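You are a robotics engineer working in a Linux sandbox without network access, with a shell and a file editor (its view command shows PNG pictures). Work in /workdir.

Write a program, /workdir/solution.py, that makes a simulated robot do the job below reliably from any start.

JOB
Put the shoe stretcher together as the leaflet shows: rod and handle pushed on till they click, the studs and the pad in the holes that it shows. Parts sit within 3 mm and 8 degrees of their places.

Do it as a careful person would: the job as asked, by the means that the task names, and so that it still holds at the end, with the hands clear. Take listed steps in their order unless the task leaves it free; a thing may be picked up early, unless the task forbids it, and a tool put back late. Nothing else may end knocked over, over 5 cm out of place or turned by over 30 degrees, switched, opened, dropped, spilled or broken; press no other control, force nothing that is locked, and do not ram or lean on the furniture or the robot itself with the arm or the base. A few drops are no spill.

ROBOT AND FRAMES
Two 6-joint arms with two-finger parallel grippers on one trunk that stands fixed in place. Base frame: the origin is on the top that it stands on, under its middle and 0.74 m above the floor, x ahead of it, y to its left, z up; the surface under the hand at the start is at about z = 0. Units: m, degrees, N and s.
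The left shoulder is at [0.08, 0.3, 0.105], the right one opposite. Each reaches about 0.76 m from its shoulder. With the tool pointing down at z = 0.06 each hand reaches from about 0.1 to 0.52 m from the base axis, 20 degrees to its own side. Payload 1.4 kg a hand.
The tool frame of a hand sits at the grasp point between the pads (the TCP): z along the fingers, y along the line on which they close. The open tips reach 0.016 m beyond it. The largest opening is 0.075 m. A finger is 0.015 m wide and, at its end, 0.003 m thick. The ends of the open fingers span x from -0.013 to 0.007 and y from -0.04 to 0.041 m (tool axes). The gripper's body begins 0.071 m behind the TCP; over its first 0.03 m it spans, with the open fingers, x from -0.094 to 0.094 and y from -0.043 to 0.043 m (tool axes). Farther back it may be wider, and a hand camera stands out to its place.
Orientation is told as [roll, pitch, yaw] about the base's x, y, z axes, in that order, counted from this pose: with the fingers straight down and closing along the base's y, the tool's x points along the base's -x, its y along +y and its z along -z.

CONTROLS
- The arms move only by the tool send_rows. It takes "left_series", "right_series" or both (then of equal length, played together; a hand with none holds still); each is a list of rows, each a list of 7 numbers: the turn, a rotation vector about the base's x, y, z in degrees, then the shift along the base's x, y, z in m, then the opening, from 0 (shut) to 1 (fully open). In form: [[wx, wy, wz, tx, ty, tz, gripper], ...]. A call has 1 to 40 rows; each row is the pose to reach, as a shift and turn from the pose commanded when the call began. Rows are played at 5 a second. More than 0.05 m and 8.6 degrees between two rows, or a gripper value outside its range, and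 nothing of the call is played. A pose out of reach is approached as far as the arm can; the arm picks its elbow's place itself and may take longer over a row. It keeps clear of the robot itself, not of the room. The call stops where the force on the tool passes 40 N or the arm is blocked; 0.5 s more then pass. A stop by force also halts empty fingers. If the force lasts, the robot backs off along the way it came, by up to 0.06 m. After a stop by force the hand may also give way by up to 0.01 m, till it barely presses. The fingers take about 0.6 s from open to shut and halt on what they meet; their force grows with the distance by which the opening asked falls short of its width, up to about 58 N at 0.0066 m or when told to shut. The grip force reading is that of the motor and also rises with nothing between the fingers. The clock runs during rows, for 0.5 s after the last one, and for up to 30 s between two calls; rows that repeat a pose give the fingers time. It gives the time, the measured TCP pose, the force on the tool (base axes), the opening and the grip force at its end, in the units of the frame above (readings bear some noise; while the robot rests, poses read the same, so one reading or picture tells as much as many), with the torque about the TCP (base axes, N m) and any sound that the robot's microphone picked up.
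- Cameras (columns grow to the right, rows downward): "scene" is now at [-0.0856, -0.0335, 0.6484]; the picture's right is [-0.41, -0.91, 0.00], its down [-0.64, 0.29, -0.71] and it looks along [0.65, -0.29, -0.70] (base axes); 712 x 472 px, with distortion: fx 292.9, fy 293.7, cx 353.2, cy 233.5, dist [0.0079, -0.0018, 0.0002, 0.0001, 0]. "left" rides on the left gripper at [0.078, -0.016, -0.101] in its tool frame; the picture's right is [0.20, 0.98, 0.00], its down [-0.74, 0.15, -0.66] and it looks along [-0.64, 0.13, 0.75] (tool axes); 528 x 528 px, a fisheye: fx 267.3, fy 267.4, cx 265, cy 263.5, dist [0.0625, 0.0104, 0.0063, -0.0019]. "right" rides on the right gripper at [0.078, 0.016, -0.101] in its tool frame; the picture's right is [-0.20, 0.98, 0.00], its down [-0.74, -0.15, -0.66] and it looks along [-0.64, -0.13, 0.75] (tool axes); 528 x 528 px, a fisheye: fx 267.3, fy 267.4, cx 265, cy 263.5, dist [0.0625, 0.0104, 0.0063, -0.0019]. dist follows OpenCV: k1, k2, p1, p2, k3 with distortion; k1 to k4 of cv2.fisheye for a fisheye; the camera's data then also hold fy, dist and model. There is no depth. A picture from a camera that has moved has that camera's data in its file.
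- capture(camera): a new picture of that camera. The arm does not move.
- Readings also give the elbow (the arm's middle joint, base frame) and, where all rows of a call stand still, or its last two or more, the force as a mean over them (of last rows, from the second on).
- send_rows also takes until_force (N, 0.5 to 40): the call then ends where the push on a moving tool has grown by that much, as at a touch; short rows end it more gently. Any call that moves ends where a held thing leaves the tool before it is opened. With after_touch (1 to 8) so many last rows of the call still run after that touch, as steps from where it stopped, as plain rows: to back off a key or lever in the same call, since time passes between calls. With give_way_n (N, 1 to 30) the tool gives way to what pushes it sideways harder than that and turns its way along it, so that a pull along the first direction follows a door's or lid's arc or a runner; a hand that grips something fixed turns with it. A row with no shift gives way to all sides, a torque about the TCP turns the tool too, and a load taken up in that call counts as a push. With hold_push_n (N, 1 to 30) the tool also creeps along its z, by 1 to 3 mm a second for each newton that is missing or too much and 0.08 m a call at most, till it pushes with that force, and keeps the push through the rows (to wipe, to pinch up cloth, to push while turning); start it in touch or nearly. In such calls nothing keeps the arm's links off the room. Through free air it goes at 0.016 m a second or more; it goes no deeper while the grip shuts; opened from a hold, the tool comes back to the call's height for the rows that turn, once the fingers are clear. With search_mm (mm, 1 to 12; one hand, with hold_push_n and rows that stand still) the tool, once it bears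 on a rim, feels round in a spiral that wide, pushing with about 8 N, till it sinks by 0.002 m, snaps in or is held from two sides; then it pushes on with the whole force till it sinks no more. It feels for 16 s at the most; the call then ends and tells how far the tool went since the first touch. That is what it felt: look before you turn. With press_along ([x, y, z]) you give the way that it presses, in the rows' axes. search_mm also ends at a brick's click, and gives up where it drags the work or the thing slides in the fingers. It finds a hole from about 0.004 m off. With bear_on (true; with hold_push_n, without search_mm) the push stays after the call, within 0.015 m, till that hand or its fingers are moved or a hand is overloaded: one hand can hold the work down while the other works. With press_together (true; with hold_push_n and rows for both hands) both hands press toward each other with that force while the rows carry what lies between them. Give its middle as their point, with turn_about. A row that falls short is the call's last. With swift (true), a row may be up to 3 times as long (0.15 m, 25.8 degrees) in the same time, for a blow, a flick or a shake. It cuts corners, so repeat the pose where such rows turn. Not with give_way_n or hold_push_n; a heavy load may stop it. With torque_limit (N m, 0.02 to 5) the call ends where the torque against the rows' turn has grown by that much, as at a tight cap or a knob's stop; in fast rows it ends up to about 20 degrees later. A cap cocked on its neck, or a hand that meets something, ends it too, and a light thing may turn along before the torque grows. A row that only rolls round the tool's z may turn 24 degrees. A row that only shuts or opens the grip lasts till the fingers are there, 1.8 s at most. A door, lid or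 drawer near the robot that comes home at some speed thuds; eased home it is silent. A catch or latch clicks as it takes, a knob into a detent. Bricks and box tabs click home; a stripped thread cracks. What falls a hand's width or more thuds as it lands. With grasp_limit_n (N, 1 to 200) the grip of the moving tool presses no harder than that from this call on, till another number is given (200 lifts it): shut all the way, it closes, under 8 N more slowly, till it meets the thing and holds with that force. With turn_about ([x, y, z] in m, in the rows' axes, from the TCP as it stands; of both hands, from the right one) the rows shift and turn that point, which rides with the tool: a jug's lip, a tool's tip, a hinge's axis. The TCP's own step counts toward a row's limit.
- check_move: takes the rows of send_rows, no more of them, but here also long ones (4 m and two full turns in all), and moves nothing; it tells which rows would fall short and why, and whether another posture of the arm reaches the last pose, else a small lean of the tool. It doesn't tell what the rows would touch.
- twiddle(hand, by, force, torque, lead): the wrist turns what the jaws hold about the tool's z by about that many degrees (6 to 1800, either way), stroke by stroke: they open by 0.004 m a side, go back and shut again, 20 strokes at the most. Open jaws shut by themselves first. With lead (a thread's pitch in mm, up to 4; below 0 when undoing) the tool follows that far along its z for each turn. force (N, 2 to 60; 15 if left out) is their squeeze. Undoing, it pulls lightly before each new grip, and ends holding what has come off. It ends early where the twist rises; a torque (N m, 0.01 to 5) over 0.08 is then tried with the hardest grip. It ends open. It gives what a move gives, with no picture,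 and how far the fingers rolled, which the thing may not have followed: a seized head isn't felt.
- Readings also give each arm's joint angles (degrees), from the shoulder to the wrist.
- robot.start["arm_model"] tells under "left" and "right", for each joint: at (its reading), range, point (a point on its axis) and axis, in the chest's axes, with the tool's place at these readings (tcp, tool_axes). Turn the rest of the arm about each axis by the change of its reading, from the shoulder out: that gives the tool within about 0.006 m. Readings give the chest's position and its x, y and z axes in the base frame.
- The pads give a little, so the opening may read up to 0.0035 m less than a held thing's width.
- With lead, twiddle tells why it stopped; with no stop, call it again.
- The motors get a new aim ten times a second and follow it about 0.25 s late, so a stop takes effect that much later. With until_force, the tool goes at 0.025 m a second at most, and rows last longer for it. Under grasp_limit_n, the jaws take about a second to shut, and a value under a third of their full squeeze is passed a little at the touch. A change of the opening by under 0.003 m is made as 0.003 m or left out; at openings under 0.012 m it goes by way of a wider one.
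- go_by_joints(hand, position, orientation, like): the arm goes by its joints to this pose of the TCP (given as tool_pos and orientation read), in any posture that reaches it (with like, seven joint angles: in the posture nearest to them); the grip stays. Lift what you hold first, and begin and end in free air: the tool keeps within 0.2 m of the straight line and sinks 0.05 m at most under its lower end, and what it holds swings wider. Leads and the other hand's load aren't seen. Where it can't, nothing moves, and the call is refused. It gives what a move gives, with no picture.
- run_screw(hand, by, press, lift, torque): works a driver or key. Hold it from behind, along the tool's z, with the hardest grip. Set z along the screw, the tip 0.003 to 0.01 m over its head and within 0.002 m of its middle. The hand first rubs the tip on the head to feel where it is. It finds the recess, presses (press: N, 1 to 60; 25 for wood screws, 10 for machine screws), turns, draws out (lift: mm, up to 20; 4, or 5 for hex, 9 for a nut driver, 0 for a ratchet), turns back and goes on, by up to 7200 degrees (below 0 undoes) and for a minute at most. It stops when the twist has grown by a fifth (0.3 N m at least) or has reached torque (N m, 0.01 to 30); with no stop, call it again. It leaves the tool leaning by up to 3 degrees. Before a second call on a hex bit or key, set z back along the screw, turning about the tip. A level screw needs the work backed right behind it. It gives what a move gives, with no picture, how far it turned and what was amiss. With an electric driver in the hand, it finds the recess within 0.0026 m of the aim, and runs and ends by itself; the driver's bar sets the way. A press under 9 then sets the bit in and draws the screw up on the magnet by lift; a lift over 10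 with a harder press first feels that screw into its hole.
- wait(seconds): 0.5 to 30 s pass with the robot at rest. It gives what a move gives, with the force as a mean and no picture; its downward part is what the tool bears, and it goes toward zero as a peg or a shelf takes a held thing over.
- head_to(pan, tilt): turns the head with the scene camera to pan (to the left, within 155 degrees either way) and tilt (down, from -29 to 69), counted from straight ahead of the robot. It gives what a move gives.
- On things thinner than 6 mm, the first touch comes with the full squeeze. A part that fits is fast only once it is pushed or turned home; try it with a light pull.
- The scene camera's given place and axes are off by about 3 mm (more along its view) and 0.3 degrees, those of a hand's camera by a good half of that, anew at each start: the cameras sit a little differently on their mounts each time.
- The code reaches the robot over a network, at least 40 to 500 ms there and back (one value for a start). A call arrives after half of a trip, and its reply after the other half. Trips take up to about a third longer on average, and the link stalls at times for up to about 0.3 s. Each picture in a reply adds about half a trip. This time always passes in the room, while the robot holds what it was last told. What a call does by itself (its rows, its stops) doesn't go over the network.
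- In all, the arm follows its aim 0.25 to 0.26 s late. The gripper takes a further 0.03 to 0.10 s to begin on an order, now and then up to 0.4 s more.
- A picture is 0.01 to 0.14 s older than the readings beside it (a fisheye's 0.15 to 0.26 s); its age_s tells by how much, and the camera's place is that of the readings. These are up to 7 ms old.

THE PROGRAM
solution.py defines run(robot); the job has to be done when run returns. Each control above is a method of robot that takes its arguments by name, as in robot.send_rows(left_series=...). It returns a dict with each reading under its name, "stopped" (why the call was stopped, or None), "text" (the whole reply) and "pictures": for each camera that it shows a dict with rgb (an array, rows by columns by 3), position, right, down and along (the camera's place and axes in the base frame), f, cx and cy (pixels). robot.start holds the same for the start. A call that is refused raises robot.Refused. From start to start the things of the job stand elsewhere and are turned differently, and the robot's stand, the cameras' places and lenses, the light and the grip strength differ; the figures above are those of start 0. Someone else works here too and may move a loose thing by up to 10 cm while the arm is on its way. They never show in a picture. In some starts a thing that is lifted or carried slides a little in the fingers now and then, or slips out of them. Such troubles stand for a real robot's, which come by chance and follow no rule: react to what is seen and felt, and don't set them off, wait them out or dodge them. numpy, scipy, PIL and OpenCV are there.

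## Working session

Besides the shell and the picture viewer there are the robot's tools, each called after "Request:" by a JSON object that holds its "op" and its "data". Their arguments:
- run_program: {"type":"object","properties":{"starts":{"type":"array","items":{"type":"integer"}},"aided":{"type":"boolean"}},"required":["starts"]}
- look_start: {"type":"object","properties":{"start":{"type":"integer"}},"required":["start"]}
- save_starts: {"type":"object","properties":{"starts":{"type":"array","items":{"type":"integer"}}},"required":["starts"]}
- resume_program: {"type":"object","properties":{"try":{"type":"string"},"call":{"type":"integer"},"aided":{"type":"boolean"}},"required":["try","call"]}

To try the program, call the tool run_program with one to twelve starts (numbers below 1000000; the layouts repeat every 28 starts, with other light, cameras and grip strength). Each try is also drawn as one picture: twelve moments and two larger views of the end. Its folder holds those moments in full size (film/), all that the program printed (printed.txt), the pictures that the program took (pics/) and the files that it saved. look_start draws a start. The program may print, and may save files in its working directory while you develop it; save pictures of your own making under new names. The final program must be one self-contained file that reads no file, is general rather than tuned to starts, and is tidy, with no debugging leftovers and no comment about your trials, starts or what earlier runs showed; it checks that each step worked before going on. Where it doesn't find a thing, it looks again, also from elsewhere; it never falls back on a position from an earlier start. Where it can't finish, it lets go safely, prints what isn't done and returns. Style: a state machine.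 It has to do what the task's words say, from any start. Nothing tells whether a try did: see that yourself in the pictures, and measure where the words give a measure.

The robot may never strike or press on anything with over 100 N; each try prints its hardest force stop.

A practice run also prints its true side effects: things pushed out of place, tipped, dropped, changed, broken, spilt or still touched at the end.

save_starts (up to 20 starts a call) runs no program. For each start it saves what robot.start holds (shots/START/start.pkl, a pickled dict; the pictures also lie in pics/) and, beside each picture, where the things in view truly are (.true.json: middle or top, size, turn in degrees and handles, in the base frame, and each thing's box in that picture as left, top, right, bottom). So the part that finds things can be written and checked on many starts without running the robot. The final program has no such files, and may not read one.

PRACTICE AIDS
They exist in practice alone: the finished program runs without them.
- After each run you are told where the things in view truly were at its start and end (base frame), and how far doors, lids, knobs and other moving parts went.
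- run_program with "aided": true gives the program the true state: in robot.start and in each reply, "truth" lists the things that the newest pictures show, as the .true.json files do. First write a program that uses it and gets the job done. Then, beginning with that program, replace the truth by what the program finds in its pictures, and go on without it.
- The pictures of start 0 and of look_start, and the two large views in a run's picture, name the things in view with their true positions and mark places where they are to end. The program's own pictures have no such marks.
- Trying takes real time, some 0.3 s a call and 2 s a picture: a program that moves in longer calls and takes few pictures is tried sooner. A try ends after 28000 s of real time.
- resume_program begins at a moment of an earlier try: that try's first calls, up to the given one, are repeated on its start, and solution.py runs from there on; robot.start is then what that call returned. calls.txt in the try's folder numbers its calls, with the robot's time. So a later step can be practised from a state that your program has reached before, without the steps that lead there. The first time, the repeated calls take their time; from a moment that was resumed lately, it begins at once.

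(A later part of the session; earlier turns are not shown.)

View /workdir/v/a.png

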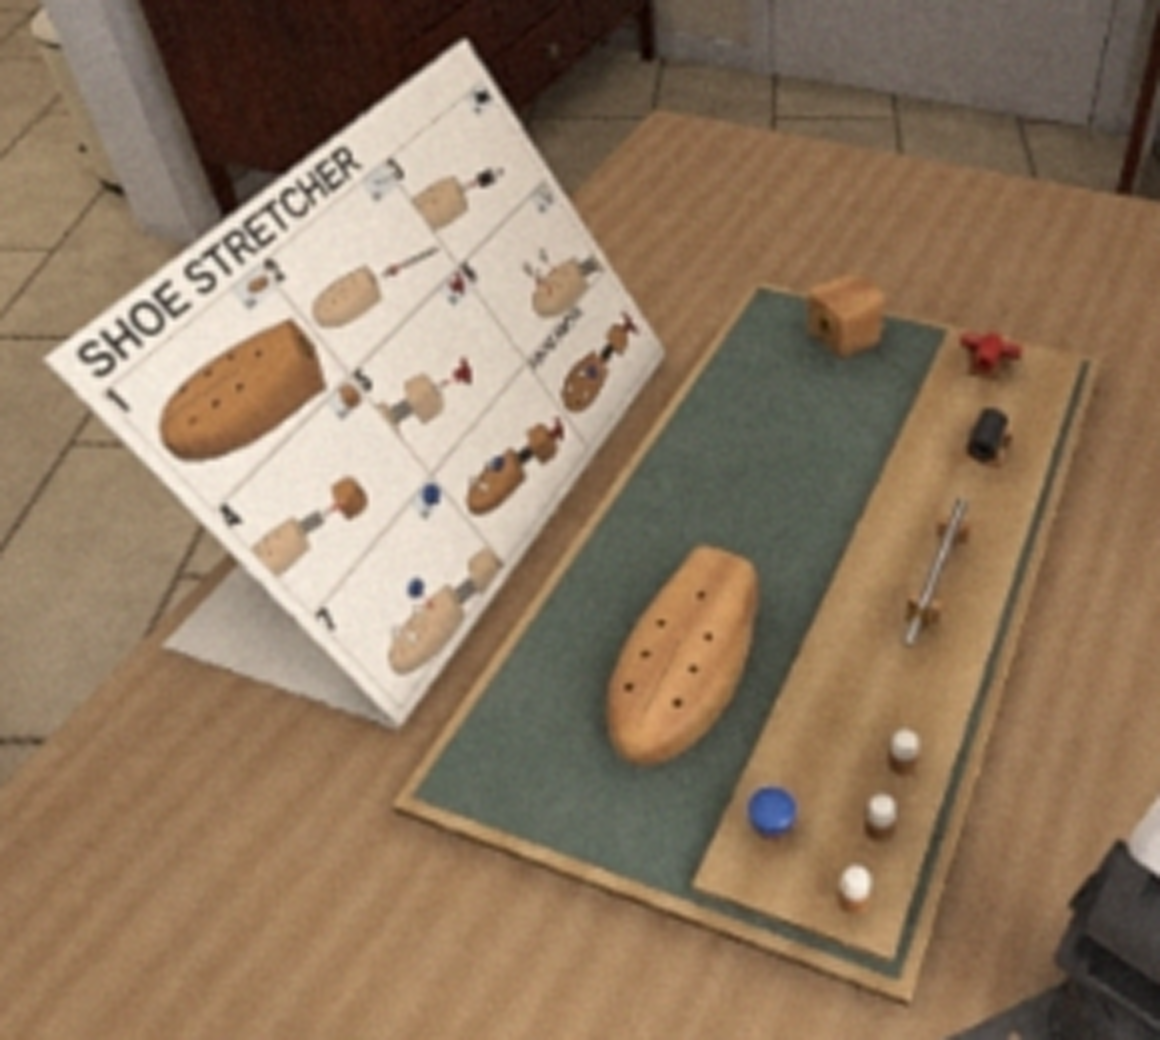

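View /workdir/v/m0.png

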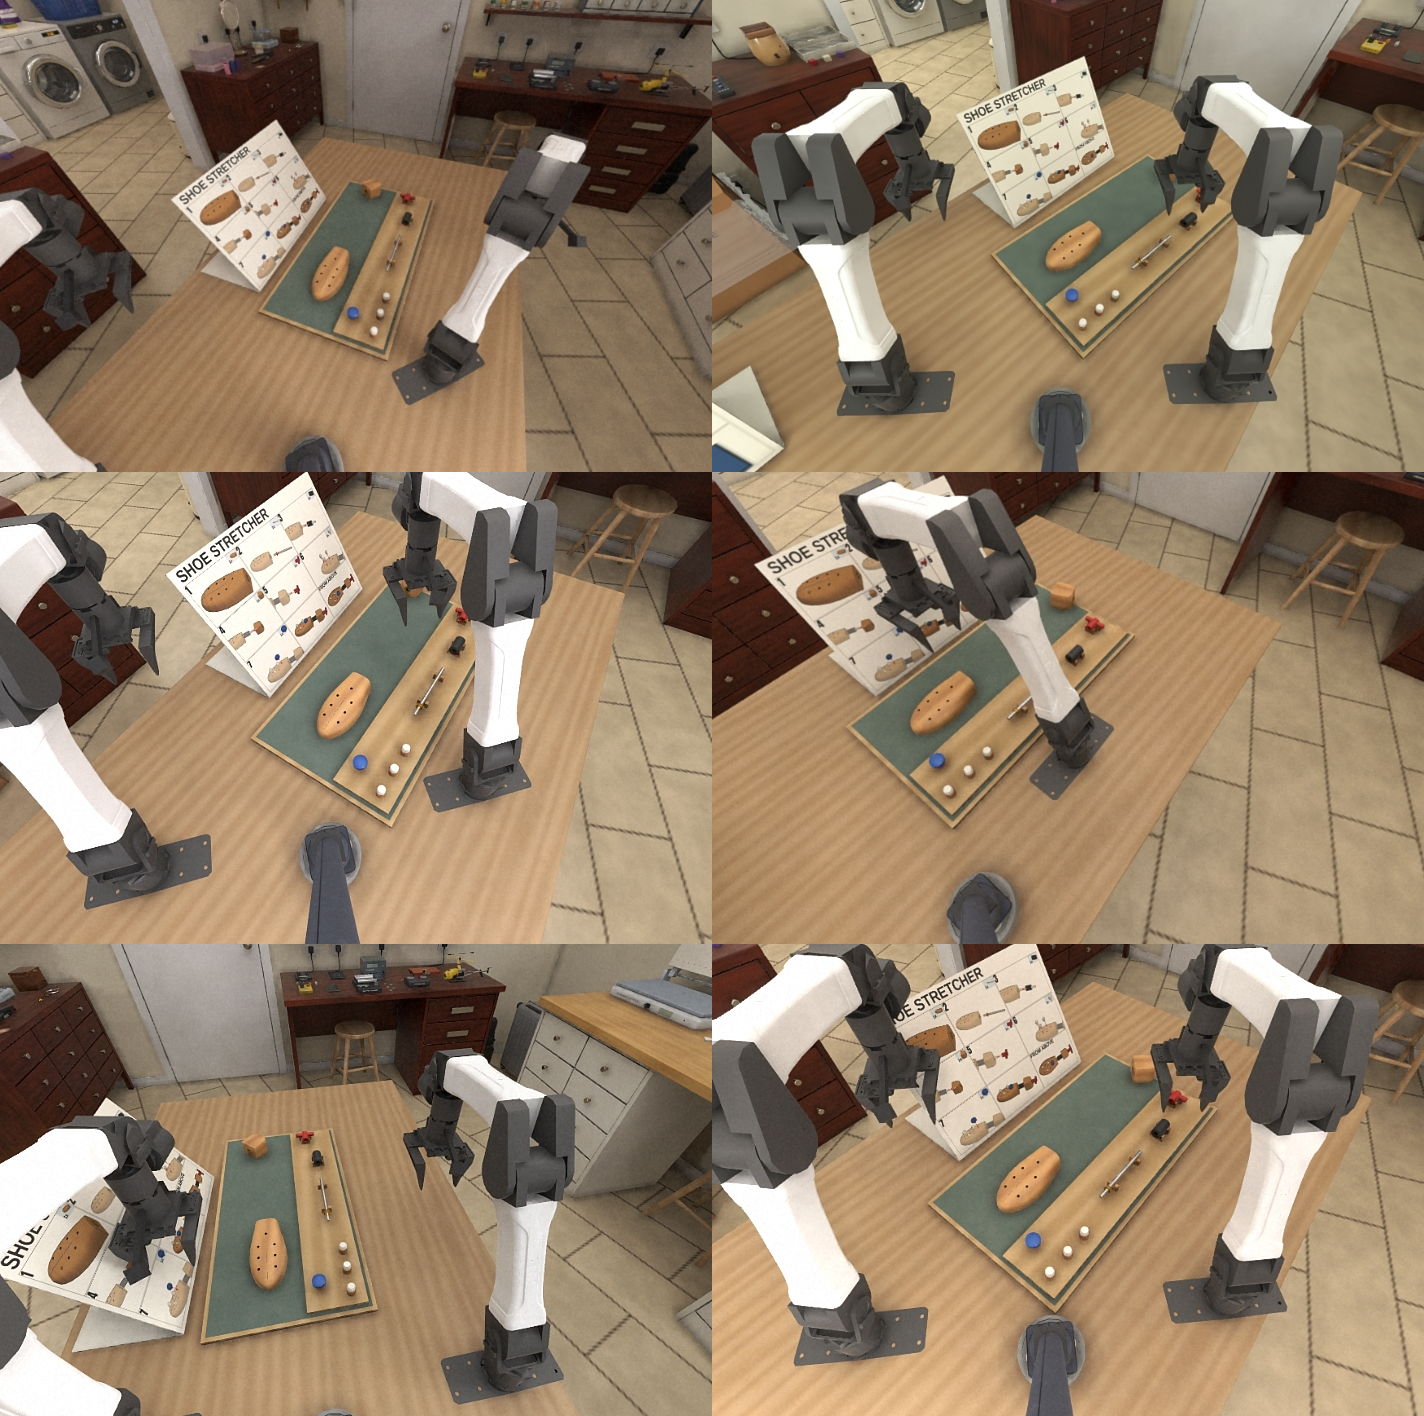

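```bash
cd /workdir; grep -E "heel|toe|leaf" v/t1.txt | awk '{$1=$1};1' | sort | cut -c1-110; cat > dev/common.py <<'E'
import json,pickle,numpy as np,cv2
def project(cam,P):
    P=np.asarray(P,float).reshape(-1,3)-np.asarray(cam['position'])
    x=P@np.asarray(cam['right']);y=P@np.asarray(cam['down']);z=P@np.asarray(cam['along'])
    k=cam['dist']
    if cam['model']=='fisheye':
        r=np.hypot(x,y);th=np.arctan2(r,z);t2=th*th
        td=th*(1+t2*(k[0]+t2*(k[1]+t2*(k[2]+t2*k[3]))))
        s=td/np.maximum(r,1e-12);a=x*s;b=y*s
    else:
        a=x/z;b=y/z;r2=a*a+b*b;d=1+r2*(k[0]+r2*(k[1]+r2*k[4]))
        a,b=a*d+2*k[2]*a*b+k[3]*(r2+2*a*a),b*d+k[2]*(r2+2*b*b)+2*k[3]*a*b
    return np.c_[cam['f']*a+cam['cx'],cam['fy']*b+cam['cy']]
def warp(cam,img,O,U,V,ur,vr,res):
    u=np.arange(ur[0],ur[1],res);v=np.arange(vr[0],vr[1],res)
    uu,vv=np.meshgrid(u,v)
    P=np.asarray(O)+uu[...,None]*np.asarray(U)+vv[...,None]*np.asarray(V)
    px=project(cam,P).reshape(len(v),len(u),2).astype(np.float32)
    return cv2.remap(img,px[...,0],px[...,1],cv2.INTER_CUBIC)
def load(s):
    d=pickle.load(open(f'shots/{s}/start.pkl','rb'))
    t=json.load(open(f'shots/{s}/pics/000_scene.true.json'))['things']
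    return d,t
def get(t,n): 
    r=[x for x in t if n in x['name']]
    return r[0] if r else None
E
cat > dev/t2.py <<'E'
import sys;sys.path.insert(0,'dev')
from common import *
out=[]
for s in range(28):
    d,t=load(s);l=get(t,'leaflet');cam=d['pictures']['scene']
    a=np.radians(l['yaw']);X=np.array([np.cos(a),np.sin(a),0]);Y=np.array([-np.sin(a),np.cos(a),0])
    O=np.array([*l['centre'][:2],0])-Y*0.0965
    up=Y*0.193+np.array([0,0,.265]);up/=np.linalg.norm(up)
    out.append(warp(cam,cam['rgb'][...,::-1].copy(),O,X,-up,(-.22,.22),(-.34,.01),.0009))
for k in range(0,28,9):
    o=(out+out)[k:k+9]
    cv2.imwrite(f'v/l{k}.png',np.vstack([np.hstack(o[i:i+3]) for i in (0,3,6)]))
E
python3 dev/t2.py
```

```text
shoe stretcher leaflet -0.001 0.308 z0.133 [0.42, 0.193, 0.265] yaw 4.0 0 [0.0, 0.265]
shoe stretcher leaflet -0.005 0.280 z0.133 [0.42, 0.193, 0.265] yaw 0.0 0 [0.0, 0.265]
shoe stretcher leaflet -0.006 0.288 z0.133 [0.42, 0.193, 0.265] yaw -1.0 0 [0.0, 0.265]
shoe stretcher leaflet -0.006 0.294 z0.133 [0.42, 0.193, 0.265] yaw 0.0 0 [0.0, 0.265]
shoe stretcher leaflet -0.007 0.294 z0.133 [0.42, 0.193, 0.265] yaw 3.0 0 [0.0, 0.265]
shoe stretcher leaflet -0.012 0.294 z0.133 [0.42, 0.193, 0.265] yaw -3.0 0 [0.0, 0.265]
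shoe stretcher leaflet -0.012 0.295 z0.133 [0.42, 0.193, 0.265] yaw 1.0 0 [0.0, 0.265]
shoe stretcher leaflet -0.016 0.281 z0.133 [0.42, 0.193, 0.265] yaw 0.0 0 [0.0, 0.265]
shoe stretcher leaflet -0.029 0.292 z0.133 [0.42, 0.193, 0.265] yaw 3.0 0 [0.0, 0.265]
shoe stretcher leaflet -0.037 0.293 z0.133 [0.42, 0.193, 0.265] yaw 0.0 0 [0.0, 0.265]
shoe stretcher leaflet -0.062 0.287 z0.133 [0.42, 0.193, 0.265] yaw -2.0 0 [0.0, 0.265]
shoe stretcher leaflet 0.000 0.285 z0.133 [0.42, 0.193, 0.265] yaw 0.0 0 [0.0, 0.265]
shoe stretcher leaflet 0.002 0.292 z0.133 [0.42, 0.193, 0.265] yaw -2.0 0 [0.0, 0.265]
shoe stretcher leaflet 0.006 0.301 z0.133 [0.42, 0.193, 0.265] yaw 2.0 0 [0.0, 0.265]
shoe stretcher leaflet 0.007 0.294 z0.133 [0.42, 0.193, 0.265] yaw -1.0 0 [0.0, 0.265]
shoe stretcher leaflet 0.010 0.285 z0.133 [0.42, 0.193, 0.265] yaw 0.0 0 [0.0, 0.265]
shoe stretcher leaflet 0.011 0.283 z0.133 [0.42, 0.193, 0.265] yaw -1.0 0 [0.0, 0.265]
shoe stretcher leaflet 0.012 0.324 z0.133 [0.42, 0.193, 0.265] yaw 9.0 0 [0.0, 0.265]
shoe stretcher leaflet 0.013 0.287 z0.133 [0.42, 0.193, 0.265] yaw -1.0 0 [0.0, 0.265]
shoe stretcher leaflet 0.013 0.291 z0.133 [0.42, 0.193, 0.265] yaw 0.0 0 [0.0, 0.265]
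shoe stretcher leaflet 0.018 0.323 z0.133 [0.42, 0.193, 0.265] yaw 7.0 0 [0.0, 0.265]
shoe stretcher leaflet 0.022 0.285 z0.133 [0.42, 0.193, 0.265] yaw 0.0 0 [0.0, 0.265]
shoe stretcher leaflet 0.023 0.289 z0.133 [0.42, 0.193, 0.265] yaw -1.0 0 [0.0, 0.265]
shoe stretcher leaflet 0.044 0.284 z0.133 [0.42, 0.193, 0.265] yaw 2.0 0 [0.0, 0.265]
shoe stretcher leaflet 0.052 0.296 z0.133 [0.42, 0.193, 0.265] yaw -1.0 0 [0.0, 0.265]
stretcher heel block 0.222 0.068 z0.032 [0.055, 0.052, 0.046] yaw -95.0 0 [0.009, 0.055]
stretcher heel block 0.222 0.087 z0.032 [0.055, 0.052, 0.046] yaw -164.0 0 [0.009, 0.055]
stretcher heel block 0.223 0.088 z0.032 [0.055, 0.052, 0.046] yaw -60.0 0 [0.009, 0.055]
stretcher heel block 0.224 0.067 z0.032 [0.055, 0.052, 0.046] yaw -45.0 0 [0.009, 0.055]
stretcher heel block 0.226 0.093 z0.032 [0.055, 0.052, 0.046] yaw 54.0 0 [0.009, 0.055]
stretcher heel block 0.235 0.040 z0.032 [0.055, 0.052, 0.046] yaw 0.0 0 [0.009, 0.055]
stretcher heel block 0.241 0.097 z0.032 [0.055, 0.052, 0.046] yaw -69.0 0 [0.009, 0.055]
stretcher heel block 0.250 0.097 z0.032 [0.055, 0.052, 0.046] yaw -32.0 0 [0.009, 0.055]
stretcher heel block 0.251 0.053 z0.032 [0.055, 0.052, 0.046] yaw -35.0 0 [0.009, 0.055]
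stretcher heel block 0.252 0.096 z0.032 [0.055, 0.052, 0.046] yaw 172.0 0 [0.009, 0.055]
stretcher heel block 0.254 0.093 z0.032 [0.055, 0.052, 0.046] yaw 173.0 0 [0.009, 0.055]
stretcher heel block 0.255 0.034 z0.032 [0.055, 0.052, 0.046] yaw 112.0 0 [0.009, 0.055]
stretcher heel block 0.258 0.055 z0.032 [0.055, 0.052, 0.046] yaw -158.0 0 [0.009, 0.055]
stretcher heel block 0.262 0.072 z0.032 [0.055, 0.052, 0.046] yaw 20.0 0 [0.009, 0.055]
stretcher heel block 0.266 0.025 z0.032 [0.055, 0.052, 0.046] yaw -171.0 0 [0.009, 0.055]
stretcher heel block 0.268 0.017 z0.032 [0.055, 0.052, 0.046] yaw 85.0 0 [0.009, 0.055]
stretcher heel block 0.268 0.080 z0.032 [0.055, 0.052, 0.046] yaw -154.0 0 [0.009, 0.055]
stretcher heel block 0.269 0.064 z0.032 [0.055, 0.052, 0.046] yaw -110.0 0 [0.009, 0.055]
stretcher heel block 0.271 0.020 z0.032 [0.055, 0.052, 0.046] yaw 98.0 0 [0.009, 0.055]
stretcher heel block 0.271 0.080 z0.032 [0.055, 0.052, 0.046] yaw -46.0 0 [0.009, 0.055]
stretcher heel block 0.273 0.061 z0.032 [0.055, 0.052, 0.046] yaw 158.0 0 [0.009, 0.055]
stretcher heel block 0.277 0.046 z0.032 [0.055, 0.052, 0.046] yaw -73.0 0 [0.009, 0.055]
stretcher heel block 0.278 0.092 z0.032 [0.055, 0.052, 0.046] yaw 178.0 0 [0.009, 0.055]
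stretcher heel block 0.280 0.035 z0.032 [0.055, 0.052, 0.046] yaw -48.0 0 [0.009, 0.055]
stretcher heel block 0.284 0.116 z0.032 [0.055, 0.052, 0.046] yaw 76.0 0 [0.009, 0.055]
stretcher heel block 0.285 0.081 z0.032 [0.055, 0.052, 0.046] yaw -129.0 0 [0.009, 0.055]
stretcher heel block 0.287 0.076 z0.032 [0.055, 0.052, 0.046] yaw 128.0 0 [0.009, 0.055]
stretcher heel block 0.291 0.107 z0.032 [0.055, 0.052, 0.046] yaw 53.0 0 [0.009, 0.055]
stretcher toe block -0.143 0.041 z0.031 [0.044, 0.078, 0.152] yaw 171.0 90 [0.009, 0.053]
stretcher toe block -0.144 0.039 z0.031 [0.044, 0.078, 0.152] yaw 171.0 90 [0.009, 0.053]
stretcher toe block -0.144 0.039 z0.031 [0.044, 0.078, 0.152] yaw 172.0 90 [0.009, 0.053]
stretcher toe block -0.144 0.040 z0.031 [0.044, 0.078, 0.152] yaw 171.0 90 [0.009, 0.053]
stretcher toe block -0.144 0.040 z0.031 [0.044, 0.078, 0.152] yaw 171.0 90 [0.009, 0.053]
stretcher toe block -0.144 0.040 z0.031 [0.044, 0.078, 0.152] yaw 171.0 90 [0.009, 0.053]
stretcher toe block -0.144 0.040 z0.031 [0.044, 0.078, 0.152] yaw 171.0 90 [0.009, 0.053]
stretcher toe block -0.144 0.040 z0.031 [0.044, 0.078, 0.152] yaw 171.0 90 [0.009, 0.053]
stretcher toe block -0.144 0.040 z0.031 [0.044, 0.078, 0.152] yaw 172.0 90 [0.009, 0.053]
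stretcher toe block -0.144 0.040 z0.031 [0.044, 0.078, 0.152] yaw 172.0 90 [0.009, 0.053]
stretcher toe block -0.144 0.040 z0.031 [0.044, 0.078, 0.152] yaw 172.0 90 [0.009, 0.053]
stretcher toe block -0.144 0.040 z0.031 [0.044, 0.078, 0.152] yaw 172.0 90 [0.009, 0.053]
stretcher toe block -0.144 0.040 z0.031 [0.044, 0.078, 0.152] yaw 172.0 90 [0.009, 0.053]
stretcher toe block -0.144 0.040 z0.031 [0.044, 0.078, 0.152] yaw 172.0 90 [0.009, 0.053]
stretcher toe block -0.144 0.040 z0.031 [0.044, 0.078, 0.152] yaw 172.0 90 [0.009, 0.053]
stretcher toe block -0.144 0.040 z0.031 [0.044, 0.078, 0.152] yaw 172.0 90 [0.009, 0.053]
stretcher toe block -0.144 0.040 z0.031 [0.044, 0.078, 0.152] yaw 173.0 90 [0.009, 0.053]
stretcher toe block -0.144 0.040 z0.031 [0.044, 0.078, 0.152] yaw 173.0 90 [0.009, 0.053]
stretcher toe block -0.144 0.040 z0.031 [0.044, 0.078, 0.152] yaw 173.0 90 [0.009, 0.053]
stretcher toe block -0.144 0.040 z0.031 [0.044, 0.078, 0.152] yaw 173.0 90 [0.009, 0.053]
stretcher toe block -0.144 0.041 z0.031 [0.044, 0.078, 0.152] yaw 170.0 90 [0.009, 0.053]
stretcher toe block -0.144 0.041 z0.031 [0.044, 0.078, 0.152] yaw 171.0 90 [0.009, 0.053]
stretcher toe block -0.144 0.041 z0.031 [0.044, 0.078, 0.152] yaw 172.0 90 [0.009, 0.053]
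stretcher toe block -0.144 0.041 z0.031 [0.044, 0.078, 0.152] yaw 172.0 90 [0.009, 0.053]
stretcher toe block -0.145 0.039 z0.031 [0.044, 0.078, 0.152] yaw 171.0 90 [0.009, 0.053]
stretcher toe block -0.145 0.039 z0.031 [0.044, 0.078, 0.152] yaw 172.0 90 [0.009, 0.053]
stretcher toe block -0.145 0.039 z0.031 [0.044, 0.078, 0.152] yaw 172.0 90 [0.009, 0.053]
stretcher toe block -0.145 0.040 z0.031 [0.044, 0.078, 0.152] yaw 172.0 90 [0.009, 0.053]Traceback (most recent call last):
  File "/workdir/dev/t2.py", line 6, in <module>
    a=np.radians(l['yaw']);X=np.array([np.cos(a),np.sin(a),0]);Y=np.array([-np.sin(a),np.cos(a),0])
                 ~^^^^^^^
TypeError: 'NoneType' object is not subscriptable
```

View /workdir/v/l0.png

```text
The path /workdir/v/l0.png does not exist. Please provide a valid path.
```

Request:
{"op": "look_start", "data": {"start": 2}}

```text
clock: 0.0
left_tool_pos: [0.3983, 0.2958, 0.1152]
left_orientation: [-0.3, 0.6, 0.0]
left_ft_force: [-0.8, 0.0, -0.2]
left_moment: [-0.04, 0.0, -0.01]
left_opening: 0.075
left_grasp_force: 0.0
left_joint angles: [0.5, 25.3, 0.0, 75.9, 79.5, 89.7, 0.5]
left_elbow: [0.1931, 0.299, 0.3439]
right_tool_pos: [0.398, -0.296, 0.1204]
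right_orientation: [0.5, 1.5, 0.0]
right_ft_force: [0.1, -0.6, -0.3]
right_moment: [0.0, -0.05, -0.01]
right_opening: 0.075
right_grasp_force: 0.0
right_joint angles: [0.4, 26.3, 0.0, 73.5, 81.8, 89.5, 0.4]
right_elbow: [0.1969, -0.299, 0.342]
chest position: [-0.0, -0.0, 0.105]
chest axes: [[1.0, 0.0, 0.0], [0.0, 1.0, 0.0], [0.0, 0.0, 1.0]]
head pan, tilt: [-14.7, 57.9]
pictures: runs/003_start2/pics/000_scene.png, runs/003_start2/pics/000_right.png, runs/003_start2/pics/000_left.png
```

```bash
cd /workdir; sed -i "s/;cam=d\['pictures'\]\['scene'\]/;cam=d['pictures']['scene']\n    if l is None: print('no',s);continue/" dev/t2.py; python3 dev/t2.py; ls -R runs
```

```text
no 9
no 19
no 26
runs:
003_start2

runs/003_start2:
pics

runs/003_start2/pics:
000_left.json
000_left.png
000_right.json
000_right.png
000_scene.json
000_scene.png
```

View /workdir/v/l0.png

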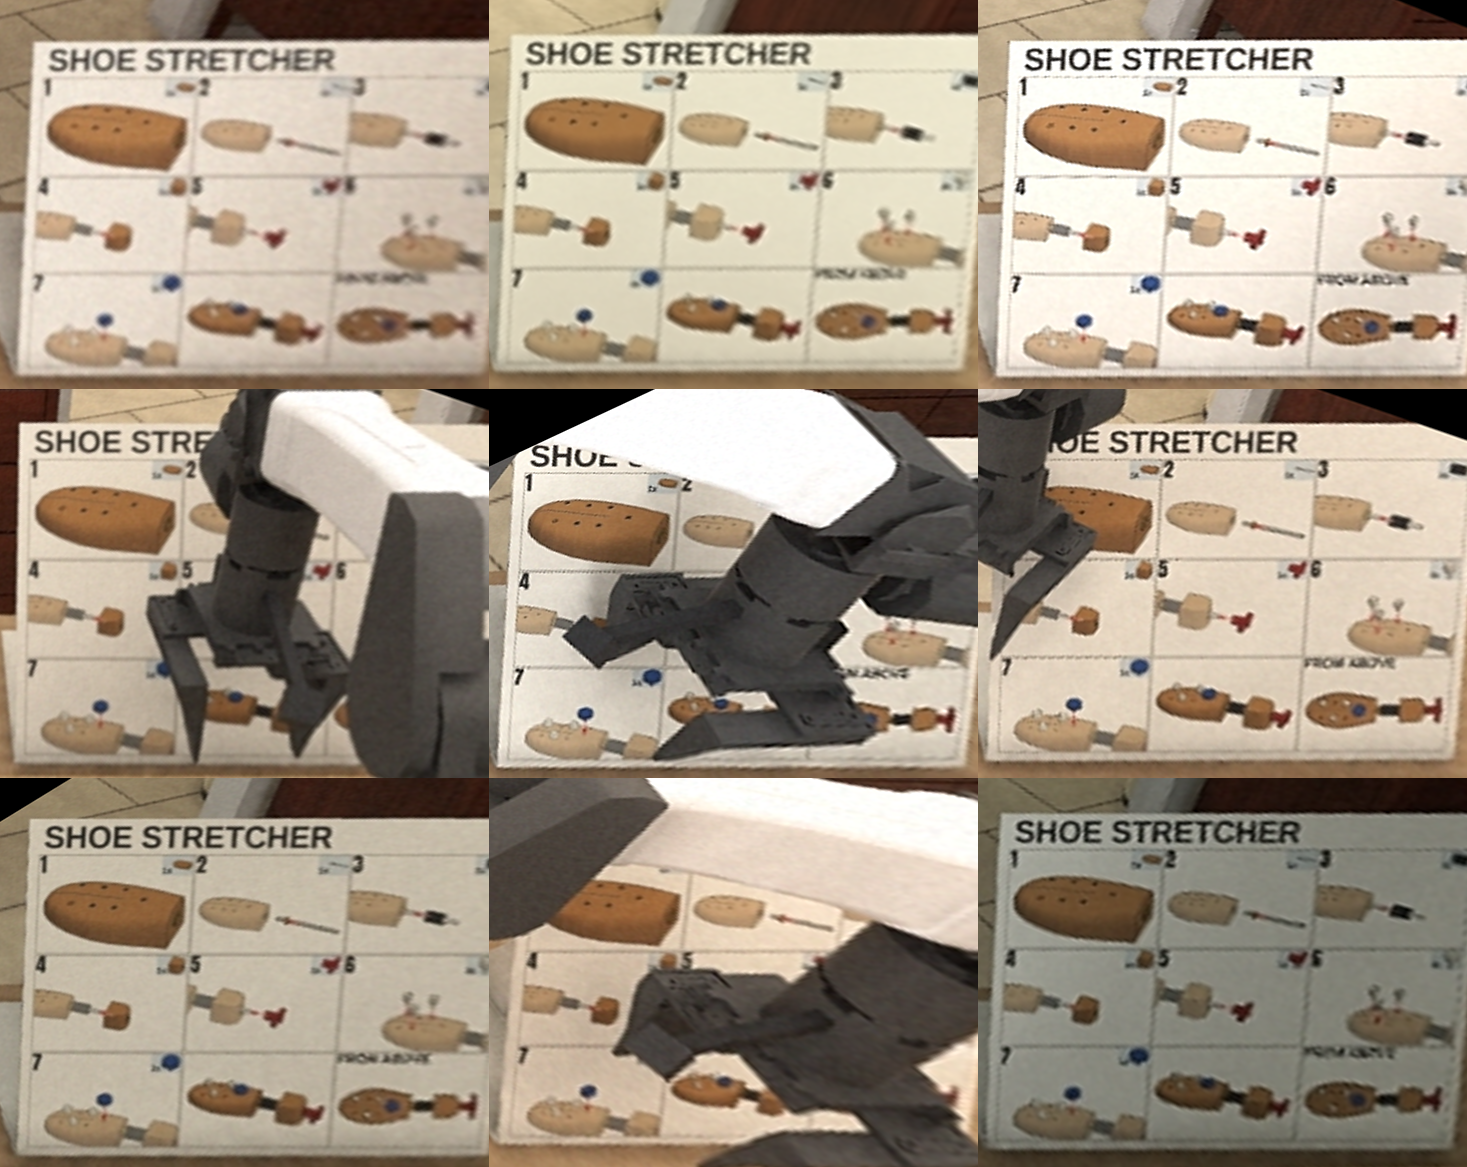

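View /workdir/runs/003_start2/pics/000_right.png

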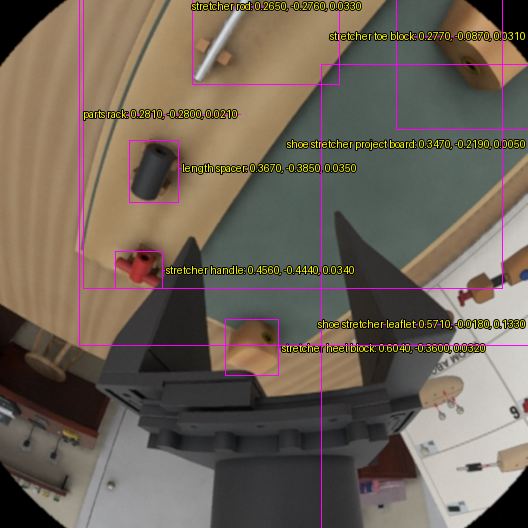

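```bash
cd /workdir; cat > dev/t3.py <<'E'
import sys;sys.path.insert(0,'dev')
from common import *
out=[]
for s in range(28):
    d,t=load(s);l=get(t,'leaflet');cam=d['pictures']['scene']
    if l is None:
        b=get(t,'board');a=np.radians(b['yaw']);l={'yaw':b['yaw'],'centre':np.array(b['centre'])+0.29*np.array([-np.sin(a),np.cos(a),0])}
    a=np.radians(l['yaw']);X=np.array([np.cos(a),np.sin(a),0]);Y=np.array([-np.sin(a),np.cos(a),0])
    O=np.array([*l['centre'][:2],0])-Y*0.0965
    up=Y*0.193+np.array([0,0,.265]);up/=np.linalg.norm(up)
    im=warp(cam,cam['rgb'][...,::-1].copy(),O,X,-up,(.06,.24),(-.18,.0),.0008)
    cv2.putText(im,str(s),(3,15),0,.5,(0,0,255),1)
    out.append(im)
cv2.imwrite(f'v/a.png',np.vstack([np.hstack(out[i:i+7]) for i in (0,7,14,21)]))
E
python3 dev/t3.py
```

```text
(no output)
```

View /workdir/v/a.png

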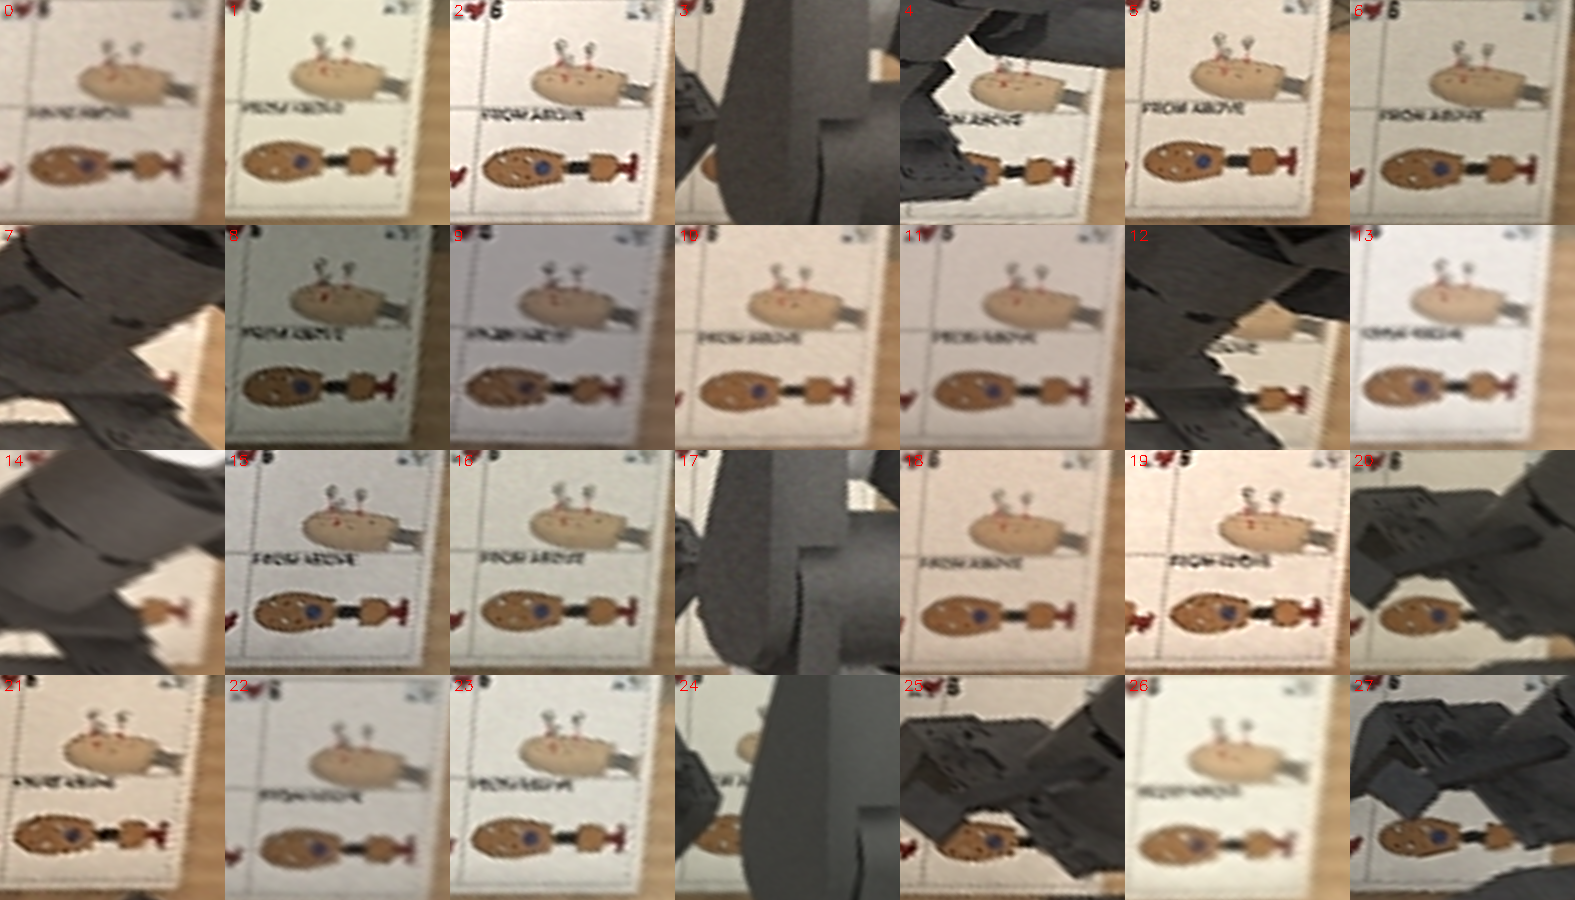

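```bash
cd /workdir; cat > dev/t4.py <<'E'
import sys;sys.path.insert(0,'dev')
from common import *
for s in range(28):
    d,t=load(s);b=get(t,'board');a=np.radians(b['yaw']);R=np.array([[np.cos(a),-np.sin(a)],[np.sin(a),np.cos(a)]])
    allt=t+sum([json.load(open(f'shots/{s}/pics/000_{c}.true.json'))['things'] for c in('left','right')],[])
    W=lambda u,v:np.array(b['centre'][:2])+R@[u,v]
    h=get(allt,'heel')
    pts={'heel':np.array(h['centre'][:2]),'handle':W(.239,-.075),'spacer':W(.135,-.1),'rod':W(-.015,-.1),'stud1':W(-.26,-.12),'toe':W(-.144,.04),'end':W(.06,.04)}
    print('%2d %4.0f'%(s,b['yaw']),' '.join('%s L%.2f R%.2f'%(k,np.hypot(*(p-[.06,.3])),np.hypot(*(p-[.06,-.3]))) for k,p in pts.items()), 'hy %4.0f'%h['yaw'],sorted(set(x['name'] for x in allt if not any(w in x['name'] for w in('stretcher','stud','pad','rack','spacer')))))
E
python3 dev/t4.py
```

```text
 0  -45 heel L0.95 R0.62 handle L0.96 R0.55 spacer L0.87 R0.44 rod L0.73 R0.31 stud1 L0.52 R0.15 toe L0.57 R0.34 end L0.77 R0.46 hy  -80 []
 1  -50 heel L0.86 R0.58 handle L0.84 R0.47 spacer L0.74 R0.38 rod L0.60 R0.29 stud1 L0.37 R0.27 toe L0.45 R0.40 end L0.66 R0.45 hy  152 []
 2  -47 heel L0.86 R0.55 handle L0.84 R0.42 spacer L0.75 R0.32 rod L0.61 R0.21 stud1 L0.41 R0.19 toe L0.44 R0.31 end L0.64 R0.36 hy  131 []
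 3  -90 heel L0.97 R0.43 handle L0.90 R0.33 spacer L0.80 R0.23 rod L0.65 R0.14 stud1 L0.41 R0.24 toe L0.58 R0.30 end L0.76 R0.30 hy -163 []
 4    0 heel L0.69 R0.78 handle L0.75 R0.73 spacer L0.67 R0.63 rod L0.55 R0.49 stud1 L0.41 R0.29 toe L0.36 R0.49 end L0.54 R0.63 hy  -45 []
 5  -45 heel L0.80 R0.55 handle L0.77 R0.45 spacer L0.67 R0.35 rod L0.53 R0.28 stud1 L0.31 R0.30 toe L0.38 R0.41 end L0.58 R0.44 hy  -93 []
 6  -45 heel L0.85 R0.59 handle L0.88 R0.50 spacer L0.78 R0.40 rod L0.64 R0.28 stud1 L0.42 R0.21 toe L0.48 R0.36 end L0.68 R0.44 hy    9 []
 7   -7 heel L0.76 R0.81 handle L0.76 R0.69 spacer L0.68 R0.59 rod L0.55 R0.46 stud1 L0.40 R0.28 toe L0.37 R0.48 end L0.55 R0.60 hy -136 []
 8  -45 heel L0.89 R0.63 handle L0.87 R0.52 spacer L0.77 R0.42 rod L0.62 R0.32 stud1 L0.40 R0.26 toe L0.47 R0.41 end L0.68 R0.48 hy -155 []
 9  -44 heel L0.95 R0.64 handle L0.99 R0.58 spacer L0.90 R0.47 rod L0.75 R0.34 stud1 L0.54 R0.16 toe L0.59 R0.35 end L0.79 R0.48 hy  152 []
10  -45 heel L0.83 R0.53 handle L0.83 R0.46 spacer L0.73 R0.36 rod L0.59 R0.26 stud1 L0.38 R0.23 toe L0.43 R0.36 end L0.63 R0.41 hy   67 []
11  -45 heel L0.88 R0.61 handle L0.87 R0.49 spacer L0.77 R0.39 rod L0.63 R0.28 stud1 L0.42 R0.21 toe L0.47 R0.37 end L0.68 R0.44 hy  161 []
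12    0 heel L0.71 R0.78 handle L0.75 R0.73 spacer L0.67 R0.63 rod L0.55 R0.49 stud1 L0.41 R0.29 toe L0.36 R0.49 end L0.54 R0.63 hy    0 []
13  -47 heel L0.90 R0.58 handle L0.89 R0.47 spacer L0.80 R0.37 rod L0.66 R0.25 stud1 L0.45 R0.17 toe L0.50 R0.32 end L0.70 R0.40 hy  -93 []
14   -7 heel L0.71 R0.78 handle L0.75 R0.68 spacer L0.67 R0.57 rod L0.54 R0.45 stud1 L0.40 R0.27 toe L0.36 R0.47 end L0.54 R0.59 hy  165 []
15  -44 heel L0.89 R0.54 handle L0.88 R0.47 spacer L0.79 R0.37 rod L0.65 R0.24 stud1 L0.45 R0.16 toe L0.48 R0.31 end L0.68 R0.40 hy   41 []
16  -44 heel L0.88 R0.63 handle L0.85 R0.48 spacer L0.76 R0.38 rod L0.62 R0.27 stud1 L0.41 R0.21 toe L0.45 R0.36 end L0.66 R0.43 hy    9 []
17  -90 heel L0.94 R0.44 handle L0.89 R0.32 spacer L0.79 R0.22 rod L0.64 R0.14 stud1 L0.40 R0.25 toe L0.57 R0.30 end L0.75 R0.30 hy -159 []
18  -45 heel L0.84 R0.55 handle L0.89 R0.48 spacer L0.80 R0.37 rod L0.66 R0.25 stud1 L0.45 R0.16 toe L0.49 R0.31 end L0.69 R0.40 hy -105 []
19  -45 heel L0.90 R0.58 handle L0.94 R0.52 spacer L0.84 R0.42 rod L0.70 R0.29 stud1 L0.49 R0.15 toe L0.54 R0.33 end L0.74 R0.43 hy -140 []
20    0 heel L0.64 R0.78 handle L0.66 R0.64 spacer L0.59 R0.54 rod L0.48 R0.41 stud1 L0.38 R0.24 toe L0.29 R0.44 end L0.45 R0.56 hy   76 []
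21  -44 heel L0.98 R0.63 handle L0.98 R0.56 spacer L0.88 R0.46 rod L0.74 R0.32 stud1 L0.53 R0.15 toe L0.58 R0.34 end L0.78 R0.47 hy  145 []
22  -48 heel L0.87 R0.56 handle L0.88 R0.46 spacer L0.79 R0.35 rod L0.65 R0.23 stud1 L0.44 R0.17 toe L0.48 R0.31 end L0.68 R0.39 hy  -80 []
23  -48 heel L0.91 R0.61 handle L0.88 R0.52 spacer L0.78 R0.42 rod L0.63 R0.32 stud1 L0.40 R0.26 toe L0.49 R0.42 end L0.70 R0.48 hy   50 []
24  -90 heel L0.96 R0.44 handle L0.90 R0.33 spacer L0.80 R0.23 rod L0.65 R0.14 stud1 L0.41 R0.24 toe L0.58 R0.30 end L0.76 R0.30 hy  -70 []
25    0 heel L0.65 R0.76 handle L0.66 R0.64 spacer L0.59 R0.54 rod L0.48 R0.41 stud1 L0.38 R0.24 toe L0.29 R0.44 end L0.45 R0.56 hy  128 []
26  -46 heel L0.97 R0.65 handle L0.98 R0.56 spacer L0.89 R0.45 rod L0.75 R0.32 stud1 L0.53 R0.15 toe L0.59 R0.34 end L0.79 R0.46 hy  127 []
27    0 heel L0.64 R0.74 handle L0.66 R0.64 spacer L0.59 R0.54 rod L0.48 R0.41 stud1 L0.38 R0.24 toe L0.29 R0.44 end L0.45 R0.56 hy  158 []
```

```bash
cd /workdir; cat > dev/xlib.py <<'E'
import math, pickle, time
import numpy as np, cv2
from scipy.spatial.transform import Rotation as Rot

DOWN = np.diag([-1.0, 1.0, -1.0])
def rot(axis, deg):
    axis=np.asarray(axis,float)
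    return Rot.from_rotvec(axis/np.linalg.norm(axis)*math.radians(deg)).as_matrix()
def rz(d): return rot([0,0,1],d)
def ry(d): return rot([0,1,0],d)
def rx(d): return rot([1,0,0],d)
def rpy2R(o): return Rot.from_euler('xyz',o,degrees=True).as_matrix()@DOWN
def R2rpy(R): return Rot.from_matrix(R@DOWN).as_euler('xyz',degrees=True)
def rotvec(R): return np.degrees(Rot.from_matrix(R).as_rotvec())
BASE={'left':np.array([.06,.3,.105]),'right':np.array([.06,-.3,.105])}
L1,L2,L2A,L3,L4,LX=.264,.25224,13.76,.074,.1663,.044
LO=np.array([-148,-88,2,-88,-88,-118.]);HI=np.array([148,118,175,88,88,118.])
def fk(hand,q):
    R=rz(q[0]);p=BASE[hand]+R@[.02,0,0]
    R=R@ry(q[1]);e=p+R@[0,0,L1]
    R=R@ry(q[2]);w=e+R@ry(-L2A)@[0,0,L2]
    R=R@ry(q[3]);c=w+R@[0,0,L3]
    R=R@rx(q[4])@rz(q[5])
    return c+R@[LX,0,L4],R,(p,e,w,c)
def ik(hand,p,R):
    c=p-R@[LX,0,L4]-BASE[hand]
    q1=math.atan2(c[1],c[0]);Rp=rz(-math.degrees(q1))
    c=Rp@c;M=Rp@R
    a,b,g=Rot.from_matrix(M).as_euler('YXZ',degrees=True)
    if a<-30:a+=360
    w=c-ry(a)@[0,0,L3]-[.02,0,0]
    d=math.hypot(w[0],w[2]);cs=(d*d-L1*L1-L2*L2)/(2*L1*L2)
    if abs(cs)>1:return None
    el=math.acos(cs)
    q2=math.degrees(math.atan2(w[0],w[2])-math.atan2(L2*math.sin(el),L1+L2*math.cos(el)))
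    q3=math.degrees(el)+L2A
    return np.array([math.degrees(q1),q2,q3,a-q2-q3,b,g])
def ok(q,m=0): return q is not None and np.all(q>LO+m) and np.all(q<HI-m)
def tool(yaw,tilt=0,roll=0):
    """fingers tilted away along the heading yaw"""
    return rz(yaw)@ry(-tilt)@DOWN@rz(roll)
def get(t,n):
    r=[x for x in t if n in x['name']]
    return r[0] if r else None
class X:
    def __init__(s,robot):
        s.r=robot;s.last=robot.start;s.grip={'left':1.,'right':1.};s.n=0;s.log=[]
    def pose(s,h): return np.array(s.last[h+'_tool_pos']),rpy2R(s.last[h+'_orientation'])
    def call(s,name,**k):
        t=time.time()
        r=getattr(s.r,name)(**k)
        if 'right_tool_pos' in r: s.last=r
        return r
    def show(s,h,tag=''):
        r=s.last
        print(tag,'t',r['clock'],h[0],r[h+'_tool_pos'],r[h+'_orientation'],'F',r[h+'_ft_force'],'M',r[h+'_moment'],'o',r[h+'_opening'],r[h+'_grasp_force'],'stop',r['stopped'])
    def rel(s,h,dp=(0,0,0),dw=(0,0,0),g=None,step=.03,astep=6,hold=0,**k):
        if g is not None:s.grip[h]=g
        dp=np.array(dp,float);dw=np.array(dw,float)
        n=max(1,int(math.ceil(max(np.linalg.norm(dp)/step,np.linalg.norm(dw)/astep))))
        rows=[[*map(float,dw*i/n),*map(float,dp*i/n),s.grip[h]] for i in list(range(1,n+1))+[n]*hold]
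        return s.call('send_rows',**{h+'_series':rows},**k)
    def line(s,h,p,R,**k):
        p0,R0=s.pose(h)
        return s.rel(h,p-p0,rotvec(R@R0.T),**k)
    def joint(s,h,p,R,**k):
        p0,R0=s.pose(h);q0=ik(h,p0,R0);q1=ik(h,p,R)
        if not ok(q1): print('UNREACH',p,R2rpy(R),q1);return None
        for n in range(1,41):
            P=[fk(h,q0+(q1-q0)*i/n)[:2] for i in range(n+1)]
            if all(np.linalg.norm(a[0]-b[0])<.04 and np.linalg.norm(rotvec(b[1]@a[1].T))<8 for a,b in zip(P,P[1:])):break
        rows=[[*map(float,rotvec(b@R0.T)),*map(float,a-p0),s.grip[h]] for a,b in P[1:]]
        return s.call('send_rows',**{h+'_series':rows},**k)
    def snap(s,c,tag):
        r=s.r.capture(camera=c)
        d=dict(r['pictures'][c]);d['truth']=r.get('truth');d['read']={k:v for k,v in s.last.items() if k not in('pictures','truth')}
        pickle.dump(d,open(f'{tag}.pkl','wb'))
        return d
E
cat > dev/e1.py <<'E'
def run(robot):
    x=X(robot);T=robot.start['truth']
    print(type(T),str(T)[:300])
    if isinstance(T,dict):T=T['things']
    b=get(T,'board');yaw=b['yaw'];B=rz(yaw);O=np.array([*b['centre'][:2],0])
    W=lambda u,v,z:O+B@[u,v,z]
    h='right'
    print(ik(h,*x.pose(h)),x.last['right_joint angles'])
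    t=time.time();r=x.rel(h,(0,0,.02));print(time.time()-t,r['text'],list(r.keys()),list(r['pictures'].keys()))
    t=time.time();r=robot.capture(camera='right');print(time.time()-t,r['text'],list(r.keys()))
    def view(tag,p,R):
        if x.joint(h,p,R) is None:return
        x.show(h,tag);print('   err',np.round(x.pose(h)[0]-p,4),np.round(rotvec(x.pose(h)[1]@R.T),1),x.last[h+'_joint angles'],np.round(ik(h,*x.pose(h)),1))
        x.snap(h,tag)
    view('leaf1',W(.12,.14,.10),tool(yaw+90,15))
    view('leaf2',W(.0,.16,.13),tool(yaw+90,15))
    view('leaf3',W(.12,.18,.16),tool(yaw+90,15))
    view('leaf4',W(-.10,.16,.13),tool(yaw+90,15))
    view('toe1',W(-.14,.04,.09),tool(yaw+90,0))
    view('toe2',W(-.14,.04,.09),tool(yaw+90,-20))
    view('toe3',W(-.08,.04,.09),tool(yaw+160,0))
    view('toe4',W(-.06,.04,.05),tool(yaw+170,15))
    view('toe5',W(-.06,.04,.12),tool(yaw+130,0))
    view('pad1',W(-.235,-.06,.08),tool(yaw+110,0))
    view('stud1',W(-.212,-.12,.08),tool(yaw+110,0))
    view('stud2',W(-.212,-.10,.07),tool(yaw+140,20))
    view('mid',W(-.05,-.0,.13),tool(yaw+90,0))
    view('rod1',W(-.015,-.1,.075),tool(yaw+90,0))
    view('rod2',W(-.015,-.1,.075),tool(yaw+0,0))
    view('sp1',W(.135,-.1,.075),tool(yaw+0,0))
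    view('sp2',W(.135,-.1,.075),tool(yaw+90,0))
    view('ha1',W(.239,-.075,.075),tool(yaw+90,0))
    view('ha2',W(.239,-.075,.075),tool(yaw+0,15))
    hc=np.array(get(T,'heel')['centre'])
    view('he0',W(.2,.0,.12),tool(yaw+30,25))
    view('he1',hc+[0,0,.05],tool(yaw+30,30))
    view('he2',hc+[0,0,.05],tool(yaw+30,30,60))
    view('he3',hc+[0,0,.05],tool(yaw+30,30,-60))
E
cat dev/xlib.py dev/e1.py > solution.py; python3 -c "
import sys;sys.path.insert(0,'dev')
from xlib import *
for s in (0,2):
  d=pickle.load(open(f'shots/{s}/start.pkl','rb'))
  for h in ('left','right'):
    q=ik(h,np.array(d[h+'_tool_pos']),rpy2R(d[h+'_orientation']));print(q.round(1),d[h+'_joint angles'],fk(h,q)[0],fk(h,q)[2][1],d[h+'_elbow'])
"
```

```text
[-0.5 25.3 76.  79.9  0.2 -0.5] [0.5, 25.2, 0.0, 76.0, 79.9, 89.7, 0.5] [0.396  0.296  0.1155] [0.19261868 0.29881652 0.34377153] [0.1929, 0.2991, 0.3441]
[-62.2  21.6  80.2  77.9   0.5 -62. ] [-62.1, 21.6, 0.0, 80.2, 77.9, 90.5, -62.0] [ 0.1877 -0.6283  0.1188] [ 0.11473038 -0.40370645  0.35043034] [0.1149, -0.4041, 0.3499]
[-0.5 25.3 75.9 79.4  0.3 -0.5] [0.5, 25.3, 0.0, 75.9, 79.5, 89.7, 0.5] [0.3983 0.2958 0.1152] [0.19283568 0.29884844 0.34366919] [0.1931, 0.299, 0.3439]
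[ 0.4 26.2 73.5 81.7 -0.5  0.4] [0.4, 26.3, 0.0, 73.5, 81.8, 89.5, 0.4] [ 0.398  -0.296   0.1204] [ 0.19665322 -0.29909846  0.34182764] [0.1969, -0.299, 0.342]
```

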